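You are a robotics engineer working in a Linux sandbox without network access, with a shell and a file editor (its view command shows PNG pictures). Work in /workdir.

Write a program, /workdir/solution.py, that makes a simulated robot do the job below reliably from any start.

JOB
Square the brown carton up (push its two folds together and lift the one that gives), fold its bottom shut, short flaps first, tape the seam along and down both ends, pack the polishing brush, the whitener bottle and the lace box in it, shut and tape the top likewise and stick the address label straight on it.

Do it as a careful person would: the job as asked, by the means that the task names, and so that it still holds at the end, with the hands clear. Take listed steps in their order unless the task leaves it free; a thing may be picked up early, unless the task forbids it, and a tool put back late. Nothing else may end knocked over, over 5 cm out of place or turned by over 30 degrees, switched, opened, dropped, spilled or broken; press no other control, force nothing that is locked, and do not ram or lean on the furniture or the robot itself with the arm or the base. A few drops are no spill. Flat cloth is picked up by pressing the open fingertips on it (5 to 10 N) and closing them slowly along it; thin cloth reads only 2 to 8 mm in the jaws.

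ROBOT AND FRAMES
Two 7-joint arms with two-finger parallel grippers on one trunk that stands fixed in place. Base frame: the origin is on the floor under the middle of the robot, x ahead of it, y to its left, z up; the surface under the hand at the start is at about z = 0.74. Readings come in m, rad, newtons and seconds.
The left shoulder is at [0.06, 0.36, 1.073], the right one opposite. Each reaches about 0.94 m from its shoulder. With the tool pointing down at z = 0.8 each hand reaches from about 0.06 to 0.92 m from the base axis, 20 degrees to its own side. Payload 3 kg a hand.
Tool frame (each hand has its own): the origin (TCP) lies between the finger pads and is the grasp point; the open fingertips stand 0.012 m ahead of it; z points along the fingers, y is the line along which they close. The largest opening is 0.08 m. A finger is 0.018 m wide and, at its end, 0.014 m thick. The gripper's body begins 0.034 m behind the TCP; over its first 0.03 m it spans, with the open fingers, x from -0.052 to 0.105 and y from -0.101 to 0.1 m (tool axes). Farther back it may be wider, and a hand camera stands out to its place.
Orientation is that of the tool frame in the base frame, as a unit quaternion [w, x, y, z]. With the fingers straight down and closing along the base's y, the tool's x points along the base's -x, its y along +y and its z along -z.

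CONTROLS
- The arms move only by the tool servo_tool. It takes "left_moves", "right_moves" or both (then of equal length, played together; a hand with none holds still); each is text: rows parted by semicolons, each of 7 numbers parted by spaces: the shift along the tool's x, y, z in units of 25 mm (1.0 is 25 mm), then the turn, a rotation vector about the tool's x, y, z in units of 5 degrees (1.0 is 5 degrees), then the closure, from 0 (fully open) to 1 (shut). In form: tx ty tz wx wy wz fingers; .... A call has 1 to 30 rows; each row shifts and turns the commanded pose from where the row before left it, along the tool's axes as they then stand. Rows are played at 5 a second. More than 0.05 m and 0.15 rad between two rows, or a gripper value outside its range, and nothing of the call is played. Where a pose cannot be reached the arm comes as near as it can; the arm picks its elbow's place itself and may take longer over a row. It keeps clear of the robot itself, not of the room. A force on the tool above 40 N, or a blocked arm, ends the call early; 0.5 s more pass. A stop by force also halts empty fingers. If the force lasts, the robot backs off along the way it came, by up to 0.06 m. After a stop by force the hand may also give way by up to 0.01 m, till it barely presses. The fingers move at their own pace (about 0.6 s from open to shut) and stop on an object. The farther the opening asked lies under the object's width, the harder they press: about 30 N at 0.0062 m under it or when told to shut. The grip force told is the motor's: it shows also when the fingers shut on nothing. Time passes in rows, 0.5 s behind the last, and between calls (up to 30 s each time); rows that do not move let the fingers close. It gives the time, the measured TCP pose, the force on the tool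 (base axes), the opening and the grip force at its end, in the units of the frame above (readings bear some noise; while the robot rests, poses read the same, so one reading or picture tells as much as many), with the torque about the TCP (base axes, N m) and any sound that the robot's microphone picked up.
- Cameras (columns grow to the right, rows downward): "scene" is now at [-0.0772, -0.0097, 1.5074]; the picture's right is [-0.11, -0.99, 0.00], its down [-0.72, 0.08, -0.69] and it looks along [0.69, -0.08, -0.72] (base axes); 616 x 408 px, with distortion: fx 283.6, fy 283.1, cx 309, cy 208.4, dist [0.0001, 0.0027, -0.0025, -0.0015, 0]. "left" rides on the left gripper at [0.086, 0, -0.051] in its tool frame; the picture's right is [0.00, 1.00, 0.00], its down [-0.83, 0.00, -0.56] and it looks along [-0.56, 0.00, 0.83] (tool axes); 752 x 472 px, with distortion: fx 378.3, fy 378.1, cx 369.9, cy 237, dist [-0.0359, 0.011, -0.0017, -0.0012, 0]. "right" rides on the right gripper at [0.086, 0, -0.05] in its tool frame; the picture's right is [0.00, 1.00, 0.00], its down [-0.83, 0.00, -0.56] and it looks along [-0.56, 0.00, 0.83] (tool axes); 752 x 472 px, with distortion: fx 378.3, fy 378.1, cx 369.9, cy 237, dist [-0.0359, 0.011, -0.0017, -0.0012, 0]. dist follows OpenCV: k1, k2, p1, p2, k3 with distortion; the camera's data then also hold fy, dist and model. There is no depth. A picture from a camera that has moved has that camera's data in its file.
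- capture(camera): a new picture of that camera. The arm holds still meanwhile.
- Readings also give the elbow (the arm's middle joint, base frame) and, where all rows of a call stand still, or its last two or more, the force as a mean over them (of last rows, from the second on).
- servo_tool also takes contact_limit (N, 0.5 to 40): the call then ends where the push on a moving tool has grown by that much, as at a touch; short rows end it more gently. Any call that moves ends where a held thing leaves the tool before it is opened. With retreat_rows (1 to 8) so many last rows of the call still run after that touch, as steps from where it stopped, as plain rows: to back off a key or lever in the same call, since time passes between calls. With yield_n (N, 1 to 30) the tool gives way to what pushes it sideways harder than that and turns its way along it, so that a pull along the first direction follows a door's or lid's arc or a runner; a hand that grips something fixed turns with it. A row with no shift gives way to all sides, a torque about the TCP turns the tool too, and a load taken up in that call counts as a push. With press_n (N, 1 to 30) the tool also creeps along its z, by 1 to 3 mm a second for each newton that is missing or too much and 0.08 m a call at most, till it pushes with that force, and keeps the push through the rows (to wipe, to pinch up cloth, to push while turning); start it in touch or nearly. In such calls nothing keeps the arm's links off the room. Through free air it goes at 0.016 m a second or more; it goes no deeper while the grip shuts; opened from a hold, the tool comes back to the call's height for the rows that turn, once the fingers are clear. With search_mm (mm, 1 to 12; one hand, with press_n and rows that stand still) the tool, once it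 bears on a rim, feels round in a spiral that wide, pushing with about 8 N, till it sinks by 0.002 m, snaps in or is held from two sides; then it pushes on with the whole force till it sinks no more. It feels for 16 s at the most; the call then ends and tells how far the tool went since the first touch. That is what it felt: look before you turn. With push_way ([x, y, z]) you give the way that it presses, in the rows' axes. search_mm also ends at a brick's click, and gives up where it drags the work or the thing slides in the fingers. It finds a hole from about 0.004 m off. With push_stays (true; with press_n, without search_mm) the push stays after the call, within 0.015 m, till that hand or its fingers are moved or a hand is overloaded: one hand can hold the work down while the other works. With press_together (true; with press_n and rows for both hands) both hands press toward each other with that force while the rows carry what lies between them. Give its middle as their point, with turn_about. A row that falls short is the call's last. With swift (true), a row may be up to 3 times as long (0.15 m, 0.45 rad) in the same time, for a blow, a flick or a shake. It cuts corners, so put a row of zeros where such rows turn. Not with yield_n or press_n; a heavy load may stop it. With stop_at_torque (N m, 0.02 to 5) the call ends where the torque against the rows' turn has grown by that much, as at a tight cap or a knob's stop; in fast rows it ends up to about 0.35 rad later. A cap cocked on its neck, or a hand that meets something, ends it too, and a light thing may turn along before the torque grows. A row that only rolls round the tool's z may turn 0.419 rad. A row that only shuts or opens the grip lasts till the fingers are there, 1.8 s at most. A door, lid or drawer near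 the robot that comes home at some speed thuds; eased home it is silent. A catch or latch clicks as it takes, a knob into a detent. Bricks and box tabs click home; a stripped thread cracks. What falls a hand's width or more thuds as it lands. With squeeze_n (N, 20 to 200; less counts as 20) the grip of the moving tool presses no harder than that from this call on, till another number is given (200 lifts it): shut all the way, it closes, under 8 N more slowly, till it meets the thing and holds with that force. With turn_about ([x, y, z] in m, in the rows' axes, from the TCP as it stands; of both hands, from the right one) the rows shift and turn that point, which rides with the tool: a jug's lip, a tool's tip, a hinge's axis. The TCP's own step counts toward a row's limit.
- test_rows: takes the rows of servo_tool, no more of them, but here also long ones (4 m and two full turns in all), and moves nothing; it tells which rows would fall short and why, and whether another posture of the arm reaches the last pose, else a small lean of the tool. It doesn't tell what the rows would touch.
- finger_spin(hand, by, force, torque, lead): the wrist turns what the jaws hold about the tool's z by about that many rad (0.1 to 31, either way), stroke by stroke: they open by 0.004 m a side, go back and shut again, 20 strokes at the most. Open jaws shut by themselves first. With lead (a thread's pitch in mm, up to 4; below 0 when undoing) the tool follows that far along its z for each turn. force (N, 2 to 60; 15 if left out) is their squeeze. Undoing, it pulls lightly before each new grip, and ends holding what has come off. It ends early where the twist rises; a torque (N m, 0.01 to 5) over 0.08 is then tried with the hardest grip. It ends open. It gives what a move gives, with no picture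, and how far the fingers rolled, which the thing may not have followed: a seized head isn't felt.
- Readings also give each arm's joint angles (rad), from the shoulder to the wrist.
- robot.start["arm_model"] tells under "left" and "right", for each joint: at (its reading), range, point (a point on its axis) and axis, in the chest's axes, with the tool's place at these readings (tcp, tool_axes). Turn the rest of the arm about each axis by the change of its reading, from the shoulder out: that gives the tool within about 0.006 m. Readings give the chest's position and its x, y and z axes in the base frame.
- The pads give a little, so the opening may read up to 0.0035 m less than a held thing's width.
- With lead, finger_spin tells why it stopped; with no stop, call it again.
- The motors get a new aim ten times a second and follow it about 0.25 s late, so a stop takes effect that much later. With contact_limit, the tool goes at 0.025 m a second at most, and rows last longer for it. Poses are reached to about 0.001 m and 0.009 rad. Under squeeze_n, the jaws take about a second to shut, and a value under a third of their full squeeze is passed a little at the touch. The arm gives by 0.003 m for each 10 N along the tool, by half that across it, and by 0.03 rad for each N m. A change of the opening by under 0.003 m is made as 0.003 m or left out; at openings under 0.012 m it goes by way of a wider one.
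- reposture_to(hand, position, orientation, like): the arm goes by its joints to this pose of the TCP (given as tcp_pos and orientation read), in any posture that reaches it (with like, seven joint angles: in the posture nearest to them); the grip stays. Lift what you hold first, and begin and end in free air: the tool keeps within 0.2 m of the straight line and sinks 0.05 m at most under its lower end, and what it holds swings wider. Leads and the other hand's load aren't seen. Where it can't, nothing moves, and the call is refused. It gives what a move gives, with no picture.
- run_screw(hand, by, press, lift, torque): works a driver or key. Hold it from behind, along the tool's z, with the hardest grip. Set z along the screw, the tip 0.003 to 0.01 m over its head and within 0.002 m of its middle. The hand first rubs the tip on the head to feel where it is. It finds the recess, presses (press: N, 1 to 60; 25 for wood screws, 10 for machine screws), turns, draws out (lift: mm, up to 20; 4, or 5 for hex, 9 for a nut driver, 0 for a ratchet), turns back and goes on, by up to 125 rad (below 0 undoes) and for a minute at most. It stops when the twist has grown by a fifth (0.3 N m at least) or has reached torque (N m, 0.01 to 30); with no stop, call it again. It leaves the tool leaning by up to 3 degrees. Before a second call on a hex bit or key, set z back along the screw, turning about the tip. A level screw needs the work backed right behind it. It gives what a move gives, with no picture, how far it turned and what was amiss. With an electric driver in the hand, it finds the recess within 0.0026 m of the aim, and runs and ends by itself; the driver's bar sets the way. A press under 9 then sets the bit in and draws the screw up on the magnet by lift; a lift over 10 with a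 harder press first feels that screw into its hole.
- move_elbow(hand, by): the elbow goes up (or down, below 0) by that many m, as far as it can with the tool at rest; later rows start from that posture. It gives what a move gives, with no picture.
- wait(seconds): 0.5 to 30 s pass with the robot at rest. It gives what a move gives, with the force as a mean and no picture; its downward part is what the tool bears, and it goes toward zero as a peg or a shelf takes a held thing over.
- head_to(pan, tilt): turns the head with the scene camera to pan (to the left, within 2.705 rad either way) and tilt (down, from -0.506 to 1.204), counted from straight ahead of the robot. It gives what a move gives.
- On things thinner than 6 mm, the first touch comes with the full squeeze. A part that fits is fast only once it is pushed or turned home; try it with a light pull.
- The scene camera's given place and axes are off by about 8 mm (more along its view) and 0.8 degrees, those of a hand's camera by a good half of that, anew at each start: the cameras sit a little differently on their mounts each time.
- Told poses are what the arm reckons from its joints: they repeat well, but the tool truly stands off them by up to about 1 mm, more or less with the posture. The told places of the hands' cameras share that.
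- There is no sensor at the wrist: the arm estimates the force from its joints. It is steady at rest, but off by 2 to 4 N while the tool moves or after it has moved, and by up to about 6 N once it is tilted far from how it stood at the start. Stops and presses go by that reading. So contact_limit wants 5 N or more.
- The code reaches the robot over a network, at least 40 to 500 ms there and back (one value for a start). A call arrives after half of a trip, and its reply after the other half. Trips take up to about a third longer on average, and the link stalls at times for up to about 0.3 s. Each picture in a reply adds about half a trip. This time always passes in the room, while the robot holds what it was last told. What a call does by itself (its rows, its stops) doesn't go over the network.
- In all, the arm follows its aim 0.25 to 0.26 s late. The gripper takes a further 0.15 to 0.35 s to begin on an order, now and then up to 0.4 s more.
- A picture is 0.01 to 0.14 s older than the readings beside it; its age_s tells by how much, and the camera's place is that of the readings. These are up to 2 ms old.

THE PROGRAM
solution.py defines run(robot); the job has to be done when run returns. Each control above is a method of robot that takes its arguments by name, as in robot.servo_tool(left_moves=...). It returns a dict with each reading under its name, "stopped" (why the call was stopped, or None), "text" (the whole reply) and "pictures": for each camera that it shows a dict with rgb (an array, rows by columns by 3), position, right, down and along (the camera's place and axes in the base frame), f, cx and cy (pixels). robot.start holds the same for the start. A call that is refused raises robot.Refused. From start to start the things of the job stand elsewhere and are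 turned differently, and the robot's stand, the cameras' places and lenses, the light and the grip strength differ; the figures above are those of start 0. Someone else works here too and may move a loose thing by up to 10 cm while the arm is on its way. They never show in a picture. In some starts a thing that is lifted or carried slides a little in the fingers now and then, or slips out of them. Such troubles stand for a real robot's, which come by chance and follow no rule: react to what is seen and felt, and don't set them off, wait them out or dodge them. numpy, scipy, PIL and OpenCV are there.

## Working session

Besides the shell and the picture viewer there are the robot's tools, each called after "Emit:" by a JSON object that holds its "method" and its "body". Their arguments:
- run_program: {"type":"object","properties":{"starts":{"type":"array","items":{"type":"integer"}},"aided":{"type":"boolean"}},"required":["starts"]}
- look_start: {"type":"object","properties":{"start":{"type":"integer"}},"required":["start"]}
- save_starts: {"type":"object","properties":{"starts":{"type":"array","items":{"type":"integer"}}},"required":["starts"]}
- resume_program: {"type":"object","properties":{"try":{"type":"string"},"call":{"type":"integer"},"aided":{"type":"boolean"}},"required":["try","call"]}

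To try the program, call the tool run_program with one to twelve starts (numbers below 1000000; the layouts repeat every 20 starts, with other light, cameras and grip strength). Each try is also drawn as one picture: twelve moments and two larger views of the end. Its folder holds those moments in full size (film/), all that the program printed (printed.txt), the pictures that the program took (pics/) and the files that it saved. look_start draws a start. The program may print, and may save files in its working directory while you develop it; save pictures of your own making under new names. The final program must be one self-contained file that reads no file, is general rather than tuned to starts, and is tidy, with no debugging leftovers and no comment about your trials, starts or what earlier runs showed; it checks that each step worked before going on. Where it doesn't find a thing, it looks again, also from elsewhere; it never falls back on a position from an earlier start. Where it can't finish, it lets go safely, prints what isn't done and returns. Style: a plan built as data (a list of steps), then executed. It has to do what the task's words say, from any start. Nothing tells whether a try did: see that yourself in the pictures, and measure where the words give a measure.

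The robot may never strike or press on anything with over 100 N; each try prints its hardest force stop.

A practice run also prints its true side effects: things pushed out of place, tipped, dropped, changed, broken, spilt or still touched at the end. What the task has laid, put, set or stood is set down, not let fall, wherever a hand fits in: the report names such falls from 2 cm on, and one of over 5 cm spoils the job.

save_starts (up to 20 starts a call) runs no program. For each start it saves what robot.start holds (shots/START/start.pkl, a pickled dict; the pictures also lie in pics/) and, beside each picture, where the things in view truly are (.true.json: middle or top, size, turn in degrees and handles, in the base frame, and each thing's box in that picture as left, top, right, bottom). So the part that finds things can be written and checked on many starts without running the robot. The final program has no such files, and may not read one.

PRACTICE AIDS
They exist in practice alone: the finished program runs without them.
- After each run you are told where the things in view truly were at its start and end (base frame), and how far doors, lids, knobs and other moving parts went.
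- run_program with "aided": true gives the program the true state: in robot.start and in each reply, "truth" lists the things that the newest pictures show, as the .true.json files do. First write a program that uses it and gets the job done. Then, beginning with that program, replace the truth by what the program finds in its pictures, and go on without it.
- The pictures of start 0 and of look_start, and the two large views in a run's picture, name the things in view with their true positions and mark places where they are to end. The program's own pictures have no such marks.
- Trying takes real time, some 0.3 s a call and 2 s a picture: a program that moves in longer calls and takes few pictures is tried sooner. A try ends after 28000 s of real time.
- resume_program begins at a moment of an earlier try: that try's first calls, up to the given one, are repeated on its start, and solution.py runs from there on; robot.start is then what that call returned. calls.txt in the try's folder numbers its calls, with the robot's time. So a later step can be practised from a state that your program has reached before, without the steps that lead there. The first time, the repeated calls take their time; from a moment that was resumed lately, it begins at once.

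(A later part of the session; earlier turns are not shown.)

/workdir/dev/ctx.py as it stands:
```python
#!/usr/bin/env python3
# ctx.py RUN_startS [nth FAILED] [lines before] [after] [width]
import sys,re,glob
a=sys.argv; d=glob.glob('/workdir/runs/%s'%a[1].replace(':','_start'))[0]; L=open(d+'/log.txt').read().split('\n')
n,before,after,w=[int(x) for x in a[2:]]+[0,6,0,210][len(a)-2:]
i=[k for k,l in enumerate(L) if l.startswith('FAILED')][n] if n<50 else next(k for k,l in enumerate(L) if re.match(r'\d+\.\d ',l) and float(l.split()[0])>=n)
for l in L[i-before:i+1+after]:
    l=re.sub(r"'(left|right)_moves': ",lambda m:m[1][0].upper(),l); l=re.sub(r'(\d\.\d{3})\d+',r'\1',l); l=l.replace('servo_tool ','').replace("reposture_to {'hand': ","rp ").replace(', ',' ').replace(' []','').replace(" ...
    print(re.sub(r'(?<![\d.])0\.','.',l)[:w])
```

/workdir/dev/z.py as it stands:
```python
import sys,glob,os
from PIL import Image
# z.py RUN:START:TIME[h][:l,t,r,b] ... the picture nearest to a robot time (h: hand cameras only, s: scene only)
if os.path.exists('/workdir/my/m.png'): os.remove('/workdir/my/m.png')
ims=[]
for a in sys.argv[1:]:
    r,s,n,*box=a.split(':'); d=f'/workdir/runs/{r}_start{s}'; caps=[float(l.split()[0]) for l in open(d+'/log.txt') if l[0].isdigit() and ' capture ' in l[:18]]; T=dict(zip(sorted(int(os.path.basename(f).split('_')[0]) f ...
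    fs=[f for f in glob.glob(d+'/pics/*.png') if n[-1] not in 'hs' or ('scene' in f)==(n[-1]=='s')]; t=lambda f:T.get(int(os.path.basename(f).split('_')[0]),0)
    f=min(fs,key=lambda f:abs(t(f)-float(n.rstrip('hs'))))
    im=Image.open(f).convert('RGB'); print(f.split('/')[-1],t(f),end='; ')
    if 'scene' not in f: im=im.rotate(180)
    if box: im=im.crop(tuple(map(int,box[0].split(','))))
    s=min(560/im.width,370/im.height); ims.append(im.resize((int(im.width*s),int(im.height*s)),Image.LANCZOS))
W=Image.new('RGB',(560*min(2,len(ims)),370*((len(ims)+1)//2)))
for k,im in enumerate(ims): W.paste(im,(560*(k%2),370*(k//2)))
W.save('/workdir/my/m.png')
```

```bash
cd /workdir && python3 dev/ctx.py 090:39 590 0 22 200 | grep "{R" | sed 's/l p\[\([^]]*\)\] F\[\([^]]*\)\] g[^ ]* r/L \1 F \2 | r/' | cut -c1-150; echo; python3 dev/ctx.py 090:121 350 0 20 200 | grep "{R" | sed 's/l p\[\([^]]*\)\] F\[\([^]]*\)\] g[^ ]* r/L \1 F \2 | r/' | cut -c1-150;  python3 dev/z.py 090:39:660h 090:39:510s:200,60,520,260 090:121:402h 090:39:692h
```

```text
592.2 {R26} L .579 -.285 .943 F -1.6 3.1 17.9 | r p[.323 -.384 1.026] F[-.5 -4.1 -2.0] g22.0/21 T[.0 .15 -.31] ['heard: rip rip']
593.5 {R3} L .579 -.285 .943 F -1.6 1.9 17.4 | r p[.330 -.384 1.025] F[-.1 -5.0 -2.7] g22.0/21 T[.06 .33 -.14]
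595.0 {R3} L .579 -.285 .943 F -1.4 2.2 17.5 | r p[.336 -.384 1.025] F[-.5 -4.6 -3.3] g22.0/21 T[-.01 .2 -.04]
596.2 {R2} L .579 -.285 .943 F -1.4 1.8 17.4 | r p[.338 -.383 1.025] F[-.7 -4.0 -3.5] g22.0/21 T[-.03 .31 -.15]
597.5 {R2} L .579 -.285 .943 F -1.3 2.3 17.3 | r p[.340 -.384 1.025] F[-.8 -4.6 -3.4] g22.0/22 T[.08 .23 -.34]
598.7 {R2} L .579 -.285 .943 F -1.4 2.0 17.3 | r p[.341 -.383 1.025] F[-2.7 -5.1 -3.4] g22.0/21 T[.05 .29 -.18]
599.9 {R2} L .579 -.285 .943 F -1.3 2.2 17.4 | r p[.343 -.384 1.025] F[-4.0 -4.7 -3.4] g22.0/21 T[.05 .59 -.14]
601.1 {R2} L .579 -.285 .943 F -1.0 1.8 17.4 | r p[.345 -.383 1.025] F[-4.5 -5.0 -2.8] g22.4/21 T[.07 .46 -.4]
602.3 {R2} L .579 -.285 .943 F -1.0 2.2 17.3 | r p[.347 -.383 1.025] F[-4.5 -5.1 -2.9] g22.7/20 T[.12 .52 -.3]
606.5 {R17} L .579 -.285 .943 F -1.1 2.0 17.1 | r p[.355 -.382 .982] F[-3.2 -4.9 -2.4] g24.1/21 T[.12 .46 -.08]
609.7 {R12} L .579 -.285 .943 F -.5 3.1 17.4 | r p[.347 -.383 1.150] F[-.7 -4.4 -4.4] g22.7/21 T[.4 .05 -.28]
621.9 test_rows {R1} l pNone FNone g.0/0 r pNone FNone g.0/0  ['every row is in reach']
624.1 {R5} L .400 .519 1.22 F 1.2 -.2 -2.2 | r p[.704 -.693 .789] F[.4 .2 -3.0] g22.0/21 T[.03 .51 -.21]
625.5 {R3} L .400 .519 1.22 F 1.1 -.2 -2.2 | r p[.704 -.694 .777] F[-.1 -1.0 -1.8] g22.0/20 T[.03 -.07 .06]
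627.7 {R7} L .400 .519 1.22 F 1.2 -.3 -2.1 | r p[.703 -.693 .770] F[.6 -1.2 -1.5] g22.0/21 T[-.05 .15 .31]

353.3 {R26} L .555 -.160 .942 F -2.6 1.5 19.4 | r p[.302 -.396 1.026] F[1.1 .4 -1.4] g22.1/22 T[-.47 -.01 .05] ['heard: rip rip']
354.4 {R3} L .555 -.160 .942 F -2.2 .7 18.9 | r p[.307 -.392 1.025] F[.0 .1 -2.1] g22.1/23 T[-.44 -.01 -.1]
355.6 {R3} L .555 -.160 .942 F -2.2 .9 18.9 | r p[.312 -.388 1.025] F[.0 .4 -2.4] g22.1/22 T[-.38 .05 -.04]
356.5 {R2} L .555 -.160 .942 F -2.3 .9 19.0 | r p[.314 -.386 1.025] F[-1.2 .8 -2.7] g22.1/23 T[-.48 -.06 -.15]
357.5 {R2} L .555 -.160 .942 F -2.2 1.0 19.1 | r p[.315 -.385 1.026] F[-.3 -.9 -2.1] g22.1/22 T[-.48 -.14 -.02]
358.4 {R2} L .555 -.160 .942 F -2.2 .4 19.2 | r p[.316 -.384 1.026] F[-1.5 -1.1 -1.4] g22.1/22 T[-.64 .08 -.02]
359.4 {R2} L .555 -.160 .942 F -2.1 .7 18.9 | r p[.317 -.383 1.026] F[-2.8 -2.6 -1.2] g22.4/22 T[-.79 .3 -.02] ['heard: rip']
360.4 {R2} L .555 -.160 .942 F -1.9 .9 19.0 | r p[.319 -.381 1.026] F[-2.1 -2.2 -2.4] g22.6/22 T[-.63 .47 .12]
361.3 {R2} L .555 -.160 .942 F -1.9 .7 18.9 | r p[.320 -.380 1.026] F[-1.9 -2.8 -2.4] g22.9/22 T[-.61 .34 .01] ['heard: rip']
365.3 {R17} L .555 -.160 .942 F -1.9 1.0 19.0 | r p[.326 -.375 .982] F[-2.0 -2.0 -.2] g24.2/22 T[-.77 .3 .07] ['heard: rip']
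369.0 {R12} L .555 -.160 .942 F -1.7 1.5 19.2 | r p[.320 -.380 1.150] F[1.0 .3 -4.6] g22.1/22 T[-.06 .13 .04] ['heard: snap']
321_left.png 660.0; 247_scene.png 514.0; 232_right.png 402.3; 337_left.png 692.2; 
```

View /workdir/my/m.png

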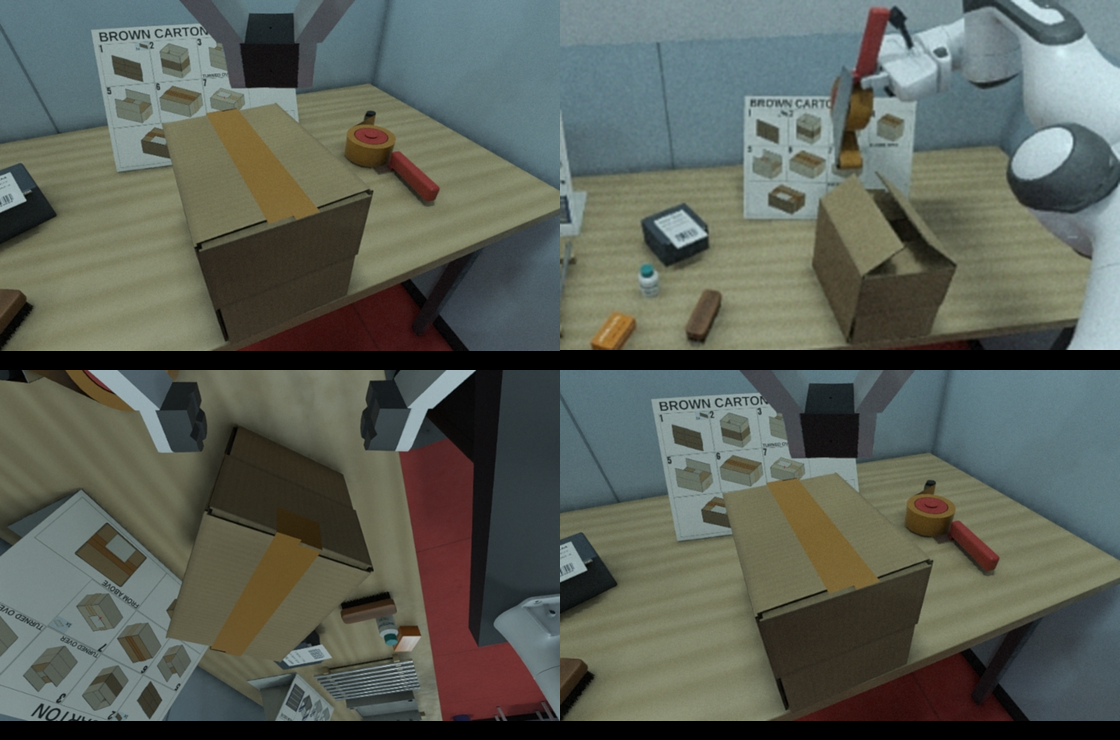

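```bash
cd /workdir && ls parts && wc -l parts/* && cat parts/74_shut*
```

```text
10_geometry.py
20_arm.py
30_planner.py
40_hands.py
44_views.py
46_carton.py
50_ways.py
60_bench.py
70_steps.py
71_handle.py
72_square.py
74_shut.py
76_pack.py
78_label.py
80_plan.py
   122 parts/10_geometry.py
   114 parts/20_arm.py
   132 parts/30_planner.py
   250 parts/40_hands.py
   259 parts/44_views.py
   209 parts/46_carton.py
   397 parts/50_ways.py
   192 parts/60_bench.py
    59 parts/70_steps.py
   208 parts/71_handle.py
   213 parts/72_square.py
   251 parts/74_shut.py
    54 parts/76_pack.py
    84 parts/78_label.py
    72 parts/80_plan.py
  2616 total


MAKESHIFT = 0.26


def folding_plan(bench, carton, ways, each):
    return bench.choose(for_both(ways, carton), [carton.body()], each=each // 3, close=[carton.block()])


def fold_short_flaps(bench):
    hands, carton = bench.hands, bench.carton
    if max(carton.flaps[::2]) > FOLDED:
        return
    tracks = bench.begin(folding_plan(bench, carton, short_flap_ways, THOROUGH))
    bench.expect(*(carton._replace(flaps=(carton.flaps[0], a, carton.flaps[2], b))
                   for a, b in itertools.product((96, 78, 0), repeat=2)))
    hands.play(tracks, 1, 2, step=0.025)
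    hands.play(tracks, 2, 7, step=0.01)
    hands.play(tracks, 7, 9, step=0.004)
    hands.wait(8)
    if max(hands.pose(hand).p[2] - hands.aim[hand].p[2] for hand in HANDS) > 0.005:
        raise Trouble("something is in the way of a short flap")
    hands.play(tracks, 9, step=0.025)
    if min(bench.locate().flaps[1::2]) < 60:
        raise Trouble("the short flaps do not stay down")


def fold_long_flaps(bench):
    hands, carton = bench.hands, bench.carton
    if min(carton.flaps[::2]) > FOLDED:
        return
    tracks = bench.begin(folding_plan(bench, carton, long_flap_ways, THOROUGH))
    bench.expect(*(carton._replace(flaps=(angle, 90, angle, 90)) for angle in (48, 38, 58, 25)))
    hands.play(tracks, 1, 3, step=0.02)
    hands.play(tracks, 3, 8, step=0.008)
    hands.wait(5)
    hands.play(tracks, 8, step=0.02)
    if min(bench.locate().flaps[::2]) <= FOLDED:
        raise Trouble("the long flaps do not stay folded")


def tape_plan(bench, carton, each, to_beat=0):
    """The merit, the gun's way, and the other hand's ways to hold the carton ahead of the gun and behind it."""
    shut, blocks = carton._replace(flaps=SHUT), bench.blocks(GUN)
    pickings = bench.pickings(GUN, "right", carton)
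    guns = [choice for grip in GRIPS[GUN] if any(picking.way.note is grip for picking in pickings)
            for choice in bench.planner.rate("right", tape_ways(shut, grip), blocks, [shut.block()], load_of(GUN, grip), each)]
    holds, best = {}, (to_beat, None)
    for gun in varied(sorted(guns, key=lambda choice: -choice.merit), 8):
        way, (centres, radii) = gun.way.side, gun.balls
        rated = [(gun.merit, gun)]
        for phase, ways in ((slice(HANDOVER + 1), holding_ways), (slice(RESUME, None), steadying_ways)):
            if min(merit for merit, _ in rated) > best[0]:
                if (way, ways) not in holds:
                    holds[way, ways] = bench.planner.rate("left", ways(shut, way), blocks, [shut.block()], each=each // 8 + 1)
                rated.append(beside(holds[way, ways], centres[phase], radii))
        merits, choices = zip(*rated)
        if min(merits) > best[0]:
            best = min(merits), choices
    return best if best[1] else (0, None)


def shutting_merit(bench, carton, to_beat, each):
    """A place that suits the taping as well as the folding saves a move in between."""
    merit = tape_plan(bench, carton, each, to_beat)[0]
    if min(carton.flaps[::2]) <= FOLDED:
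        merit = max(merit, MAKESHIFT)
        for ways in (short_flap_ways, long_flap_ways):
            if merit > to_beat:
                merit = min(merit, folding_plan(bench, carton, ways, each)[0])
    return merit


def work_places(bench):
    """Free places for the standing carton, those first that mostly suit both arms: ahead, aslant and wholly on the table."""
    places = [bench.carton._replace(x=bench.edge + x, y=y, yaw=bench.carton.yaw + wrap(yaw - bench.carton.yaw, 180), shear=90)
              for x in np.arange(0.105, 0.32, 0.025) for y in np.arange(-0.4, 0.05, 0.04) for yaw in range(0, 180, 10)]
    places.sort(key=lambda c: math.hypot(c.x - 0.5, c.y + 0.18) + 0.003 * abs(wrap(c.yaw - 25, 180))
                + 0.15 * (c.overhang(bench.edge) > 0.01))
    return (c for c in places if c.overhang(bench.edge) < 0.04 and c.room(bench.blocks()) > 0.02)


def carrying_plan(bench, carton, place, each):
    """The carton is drawn by its short flaps while they stand, by one alone once it cannot shear, else by two corners."""
    steps = 2 + round(math.dist(carton[1:3], place[1:3]) / 0.06 + abs(place.yaw - carton.yaw) / 20)
    path = [carton, *glide(carton, place, steps)]
    if min(c.room(bench.blocks()) for c in path[1:]) < 0.012:
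        return 0, None
    if max(carton.flaps) > 15:
        return bench.choose(for_both(caging_ways, path), each=each)
    ways = for_both(pinching_ways, path)
    if carton.stance == UPRIGHT:
        return bench.choose_either(ways["left"], bulk=[carton.body()], each=each)
    return bench.choose(ways, bulk=[carton.body()], each=each)


def carrying_stops(bench, place, each):
    """The merit and the stops for bringing the carton to a place, with a new hold half way where one does not last."""
    carton, midway = bench.carton, glide(bench.carton, place, 2)[0]
    direct = carrying_plan(bench, carton, place, each)[0]
    if direct > 0.3:
        return direct, [place]
    halves = 0.3 * min(carrying_plan(bench, *leg, each)[0] for leg in ((carton, midway), (midway, place)))
    return (halves, [midway, place]) if halves > direct else (direct, [place])


def make_room(merit_of, wanted, bench):
    """Brings the standing carton to where the arms can do the coming work on it."""
    def rate(each, place, to_beat):
        merit = merit_of(bench, place, to_beat, each)
        return min(merit, 2 * carrying_stops(bench, place, each // 5)[0]) if merit > to_beat else 0

    for attempt, enough in enumerate((wanted, min(wanted, 0.3), 0.2, 0.1, 0.1)):
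        here = merit_of(bench, bench.carton, 0, THOROUGH)
        if here > enough:
            return
        merit, place = best_of(work_places(bench), partial(rate, min(20 + 20 * attempt, THOROUGH)))
        if merit > 1.2 * here:
            for stop in carrying_stops(bench, place, THOROUGH)[1]:
                carry(bench, carrying_plan(bench, bench.carton, stop, THOROUGH), stop)
        elif here > 0.1:
            return
        elif attempt and not give_way(bench):
            break
    raise Trouble("there is no place to work on the carton")


def press_down(bench, choice, depth):
    """The left hand comes down on the carton's top while the right one stays where it is."""
    hands = bench.hands
    hands.grip({"left": choice.way.poses[0].gap})
    hover, near, *down = bench.take_up((choice.merit, {"left": choice}), busy="right")["left"]
    hands.move("left", near, step=0.02)
    hands.move("left", *down, shifted(down[-1], -depth * Z), step=0.005, hold=1)
    if not 0.0015 - depth < hands.pose("left").p[2] - down[-1].p[2] < 0.006:
        raise Trouble("the left hand does not rest on shut flaps")
    return hover


def roll_on_wall(hands, poses, grip, inward, deeper):
    """Leads the roller against a wall till the wrist feels the push or the gun gives in the fingers, then along the wall."""
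    lever = cross(poses[0].R @ grip.axes.T @ (ROLLER - grip.point), -inward)
    hands.move("right", shifted(poses[0], -0.021 * inward), step=0.004, hold=1)
    free, gap = hands.torque("right"), hands.gap("right")
    for depth in np.arange(-0.015, 0.013, 0.002):
        hands.move("right", shifted(poses[0], depth * inward), step=0.003, hold=1)
        if (hands.torque("right") - free) @ lever > WALL_PUSH * lever @ lever or hands.gap("right") > gap + 0.0005:
            break
    depths = depth + 0.001 + np.linspace(deeper, 2 * deeper, len(poses))
    hands.move("right", *(shifted(pose, depth * inward) for pose, depth in zip(poses, depths)), step=0.005, hold=1)


def made_up_for(tracks, grip, offset):
    """The tracks for a gun whose roller sits off its place in the hand, by an offset in the gun's axes."""
    return {"right": [shifted(pose, -pose.R @ grip.axes.T @ offset) for pose in tracks["right"]]}


def tape_seam(bench):
    """In weak fingers the gun droops sideways and gives at the walls. After a miss it is led a little to one side."""
    hands, carton = bench.hands, bench.carton
    if carton.shut and tape_is_whole(bench):
        return
    merit, choices = tape_plan(bench, carton, THOROUGH)
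    if not choices:
        raise Trouble("the tape gun cannot be led over the carton")
    gun, ahead, behind = choices
    grip, travel = gun.way.note, gun.way.side * carton.along
    take(bench, "right", GUN, [c for c in bench.pickings(GUN, "right", carton) if c.way.note is grip], FIRM)
    droop = np.interp(hands.squeeze("right"), (18, 27), (0.012, 0)) + (0, -0.006, 0.006)[bench.tape_misses % 3]
    deeper = np.interp(hands.squeeze("right"), (23, 32), (0.0035, 0))
    tracks = made_up_for(bench.take_up((merit, {"right": gun})), grip, -droop * Z)
    bench.recheck()
    hover = press_down(bench, ahead, 0.01)
    bench.expect(carton._replace(shear=90, flaps=SHUT))
    for more in (0, 0.002, 0.004):
        hands.play(tracks, 0, 2, step=0.02)
        roll_on_wall(hands, tracks["right"][2:4], grip, travel, deeper + more)
        if hands.heard("rip"):
            break
    tracks = made_up_for(tracks, grip, (hands.feel_down("right", tracks["right"][4], 0.016, 0.02) - TOP_GIVE) * X)
    hands.play(tracks, 4, HANDOVER + 1, step=0.008, swing=0.05)
    hands.move("left", hover, step=0.02)
    hands.park(bench.everything(), busy="right")
    hands.play(tracks, HANDOVER + 1, RESUME + 1, step=0.008, swing=0.05)
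    hover = press_down(bench, behind, 0.013)
    hands.play(tracks, RESUME + 1, -5, step=0.008, swing=0.05)
    roll_on_wall(hands, tracks["right"][-5:-2], grip, -travel, deeper)
    hands.play(tracks, -2, step=0.02)
    hands.move("left", hover, step=0.02)
    put_back(bench, "right")
    if not (bench.locate().shut and tape_is_whole(bench)):
        bench.tape_misses += 1
        raise Trouble("the tape does not hold the seam")


def tape_is_whole(bench):
    """Looks with a hand's camera whether each half of the seam and its end are redder than the card on both sides."""
    carton, deepest = bench.carton, 0.045 if bench.tape_misses < 3 else 0.03
    for way in (1, -1):
        rated = bench.choose_either(inspecting_ways(carton, way), bulk=[carton.block()])
        view = bench.view(*bench.take_up(rated))
        seam = [carton.at(way * along, 0, CARD) for along in np.arange(0, 0.115, 0.01)]
        wall = [carton.at(way * (LENGTH / 2 + CARD), 0, -down) for down in np.arange(0.01, deepest, 0.008)]
        points = np.array(seam + wall)[:, None] + np.outer((0, -0.05, 0.05), carton.across)
        redness = view.sample(view.redness, view.project(points))
        if (view.shows(points).all(1) & (redness @ (1, -0.5, -0.5) < 0.06)).any():
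            return False
    return True


def return_gun(bench):
    """Brings the tape gun back to where it lay before it slipped."""
    if GUN in bench.homes and np.linalg.norm((posed(ROLLER, bench.things[GUN]) - posed(ROLLER, bench.homes[GUN]))) > 0.02:
        take(bench, "right", GUN, bench.pickings(GUN, "right", bench.carton), FIRM)
        put_back(bench, "right")


def turning_plan(bench, carton, each):
    """The merit and the choices for rolling the carton over between the hands, where it stands."""
    best = (0, None)
    for wall, hand in itertools.product(range(4), HANDS):
        out = heading(carton.yaw + 90 * wall)
        thick, radius = (WIDTH, 0.17) if wall % 2 else (LENGTH, 0.145)
        swept = upright_block(carton.middle, bearing(out), thick, 2 * radius, 0.99 - radius, 0.99 + radius)
        if out[1] * (1 if hand == "left" else -1) > -0.3 and clearance(points_of(swept), 0.0, bench.blocks()) > 0.005:
            ways = {hand: rolling_ways(carton, out), OTHER[hand]: backing_ways(carton, -out)}
            best = max(best, bench.choose(ways, bulk=[carton.block(), swept], each=each), key=lambda rated: rated[0])
    return best


def turning_merit(bench, carton, to_beat, each):
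    return 1 if carton.stance == UPRIGHT else turning_plan(bench, carton, each // 2)[0]


def turn_over(bench):
    hands, carton = bench.hands, bench.carton
    if carton.stance == UPRIGHT:
        return
    tracks = bench.begin(turning_plan(bench, carton, THOROUGH))
    lengthwise = abs((tracks["left"][1].p - tracks["right"][1].p) @ carton.along) > WIDTH
    bench.expect(Carton(UPRIGHT, carton.x, carton.y, carton.yaw + 180 * lengthwise))
    hands.play(tracks, 1, 2, step=0.02)
    hands.play(tracks, 2, 3, step=0.004, hold=2)
    hands.play(tracks, 3, 5, step=0.015, hold=1)
    hands.play(tracks, 5, 11, swing=0.11)
    hands.play(tracks, 11, 12, step=0.02)
    hands.play(tracks, 12, 13, step=0.004, hold=1)
    hands.play(tracks, 13, 14, step=0.005)
    hands.play(tracks, 14, step=0.02)
    if bench.locate().stance != UPRIGHT:
        raise Trouble("the carton was not turned over")
```

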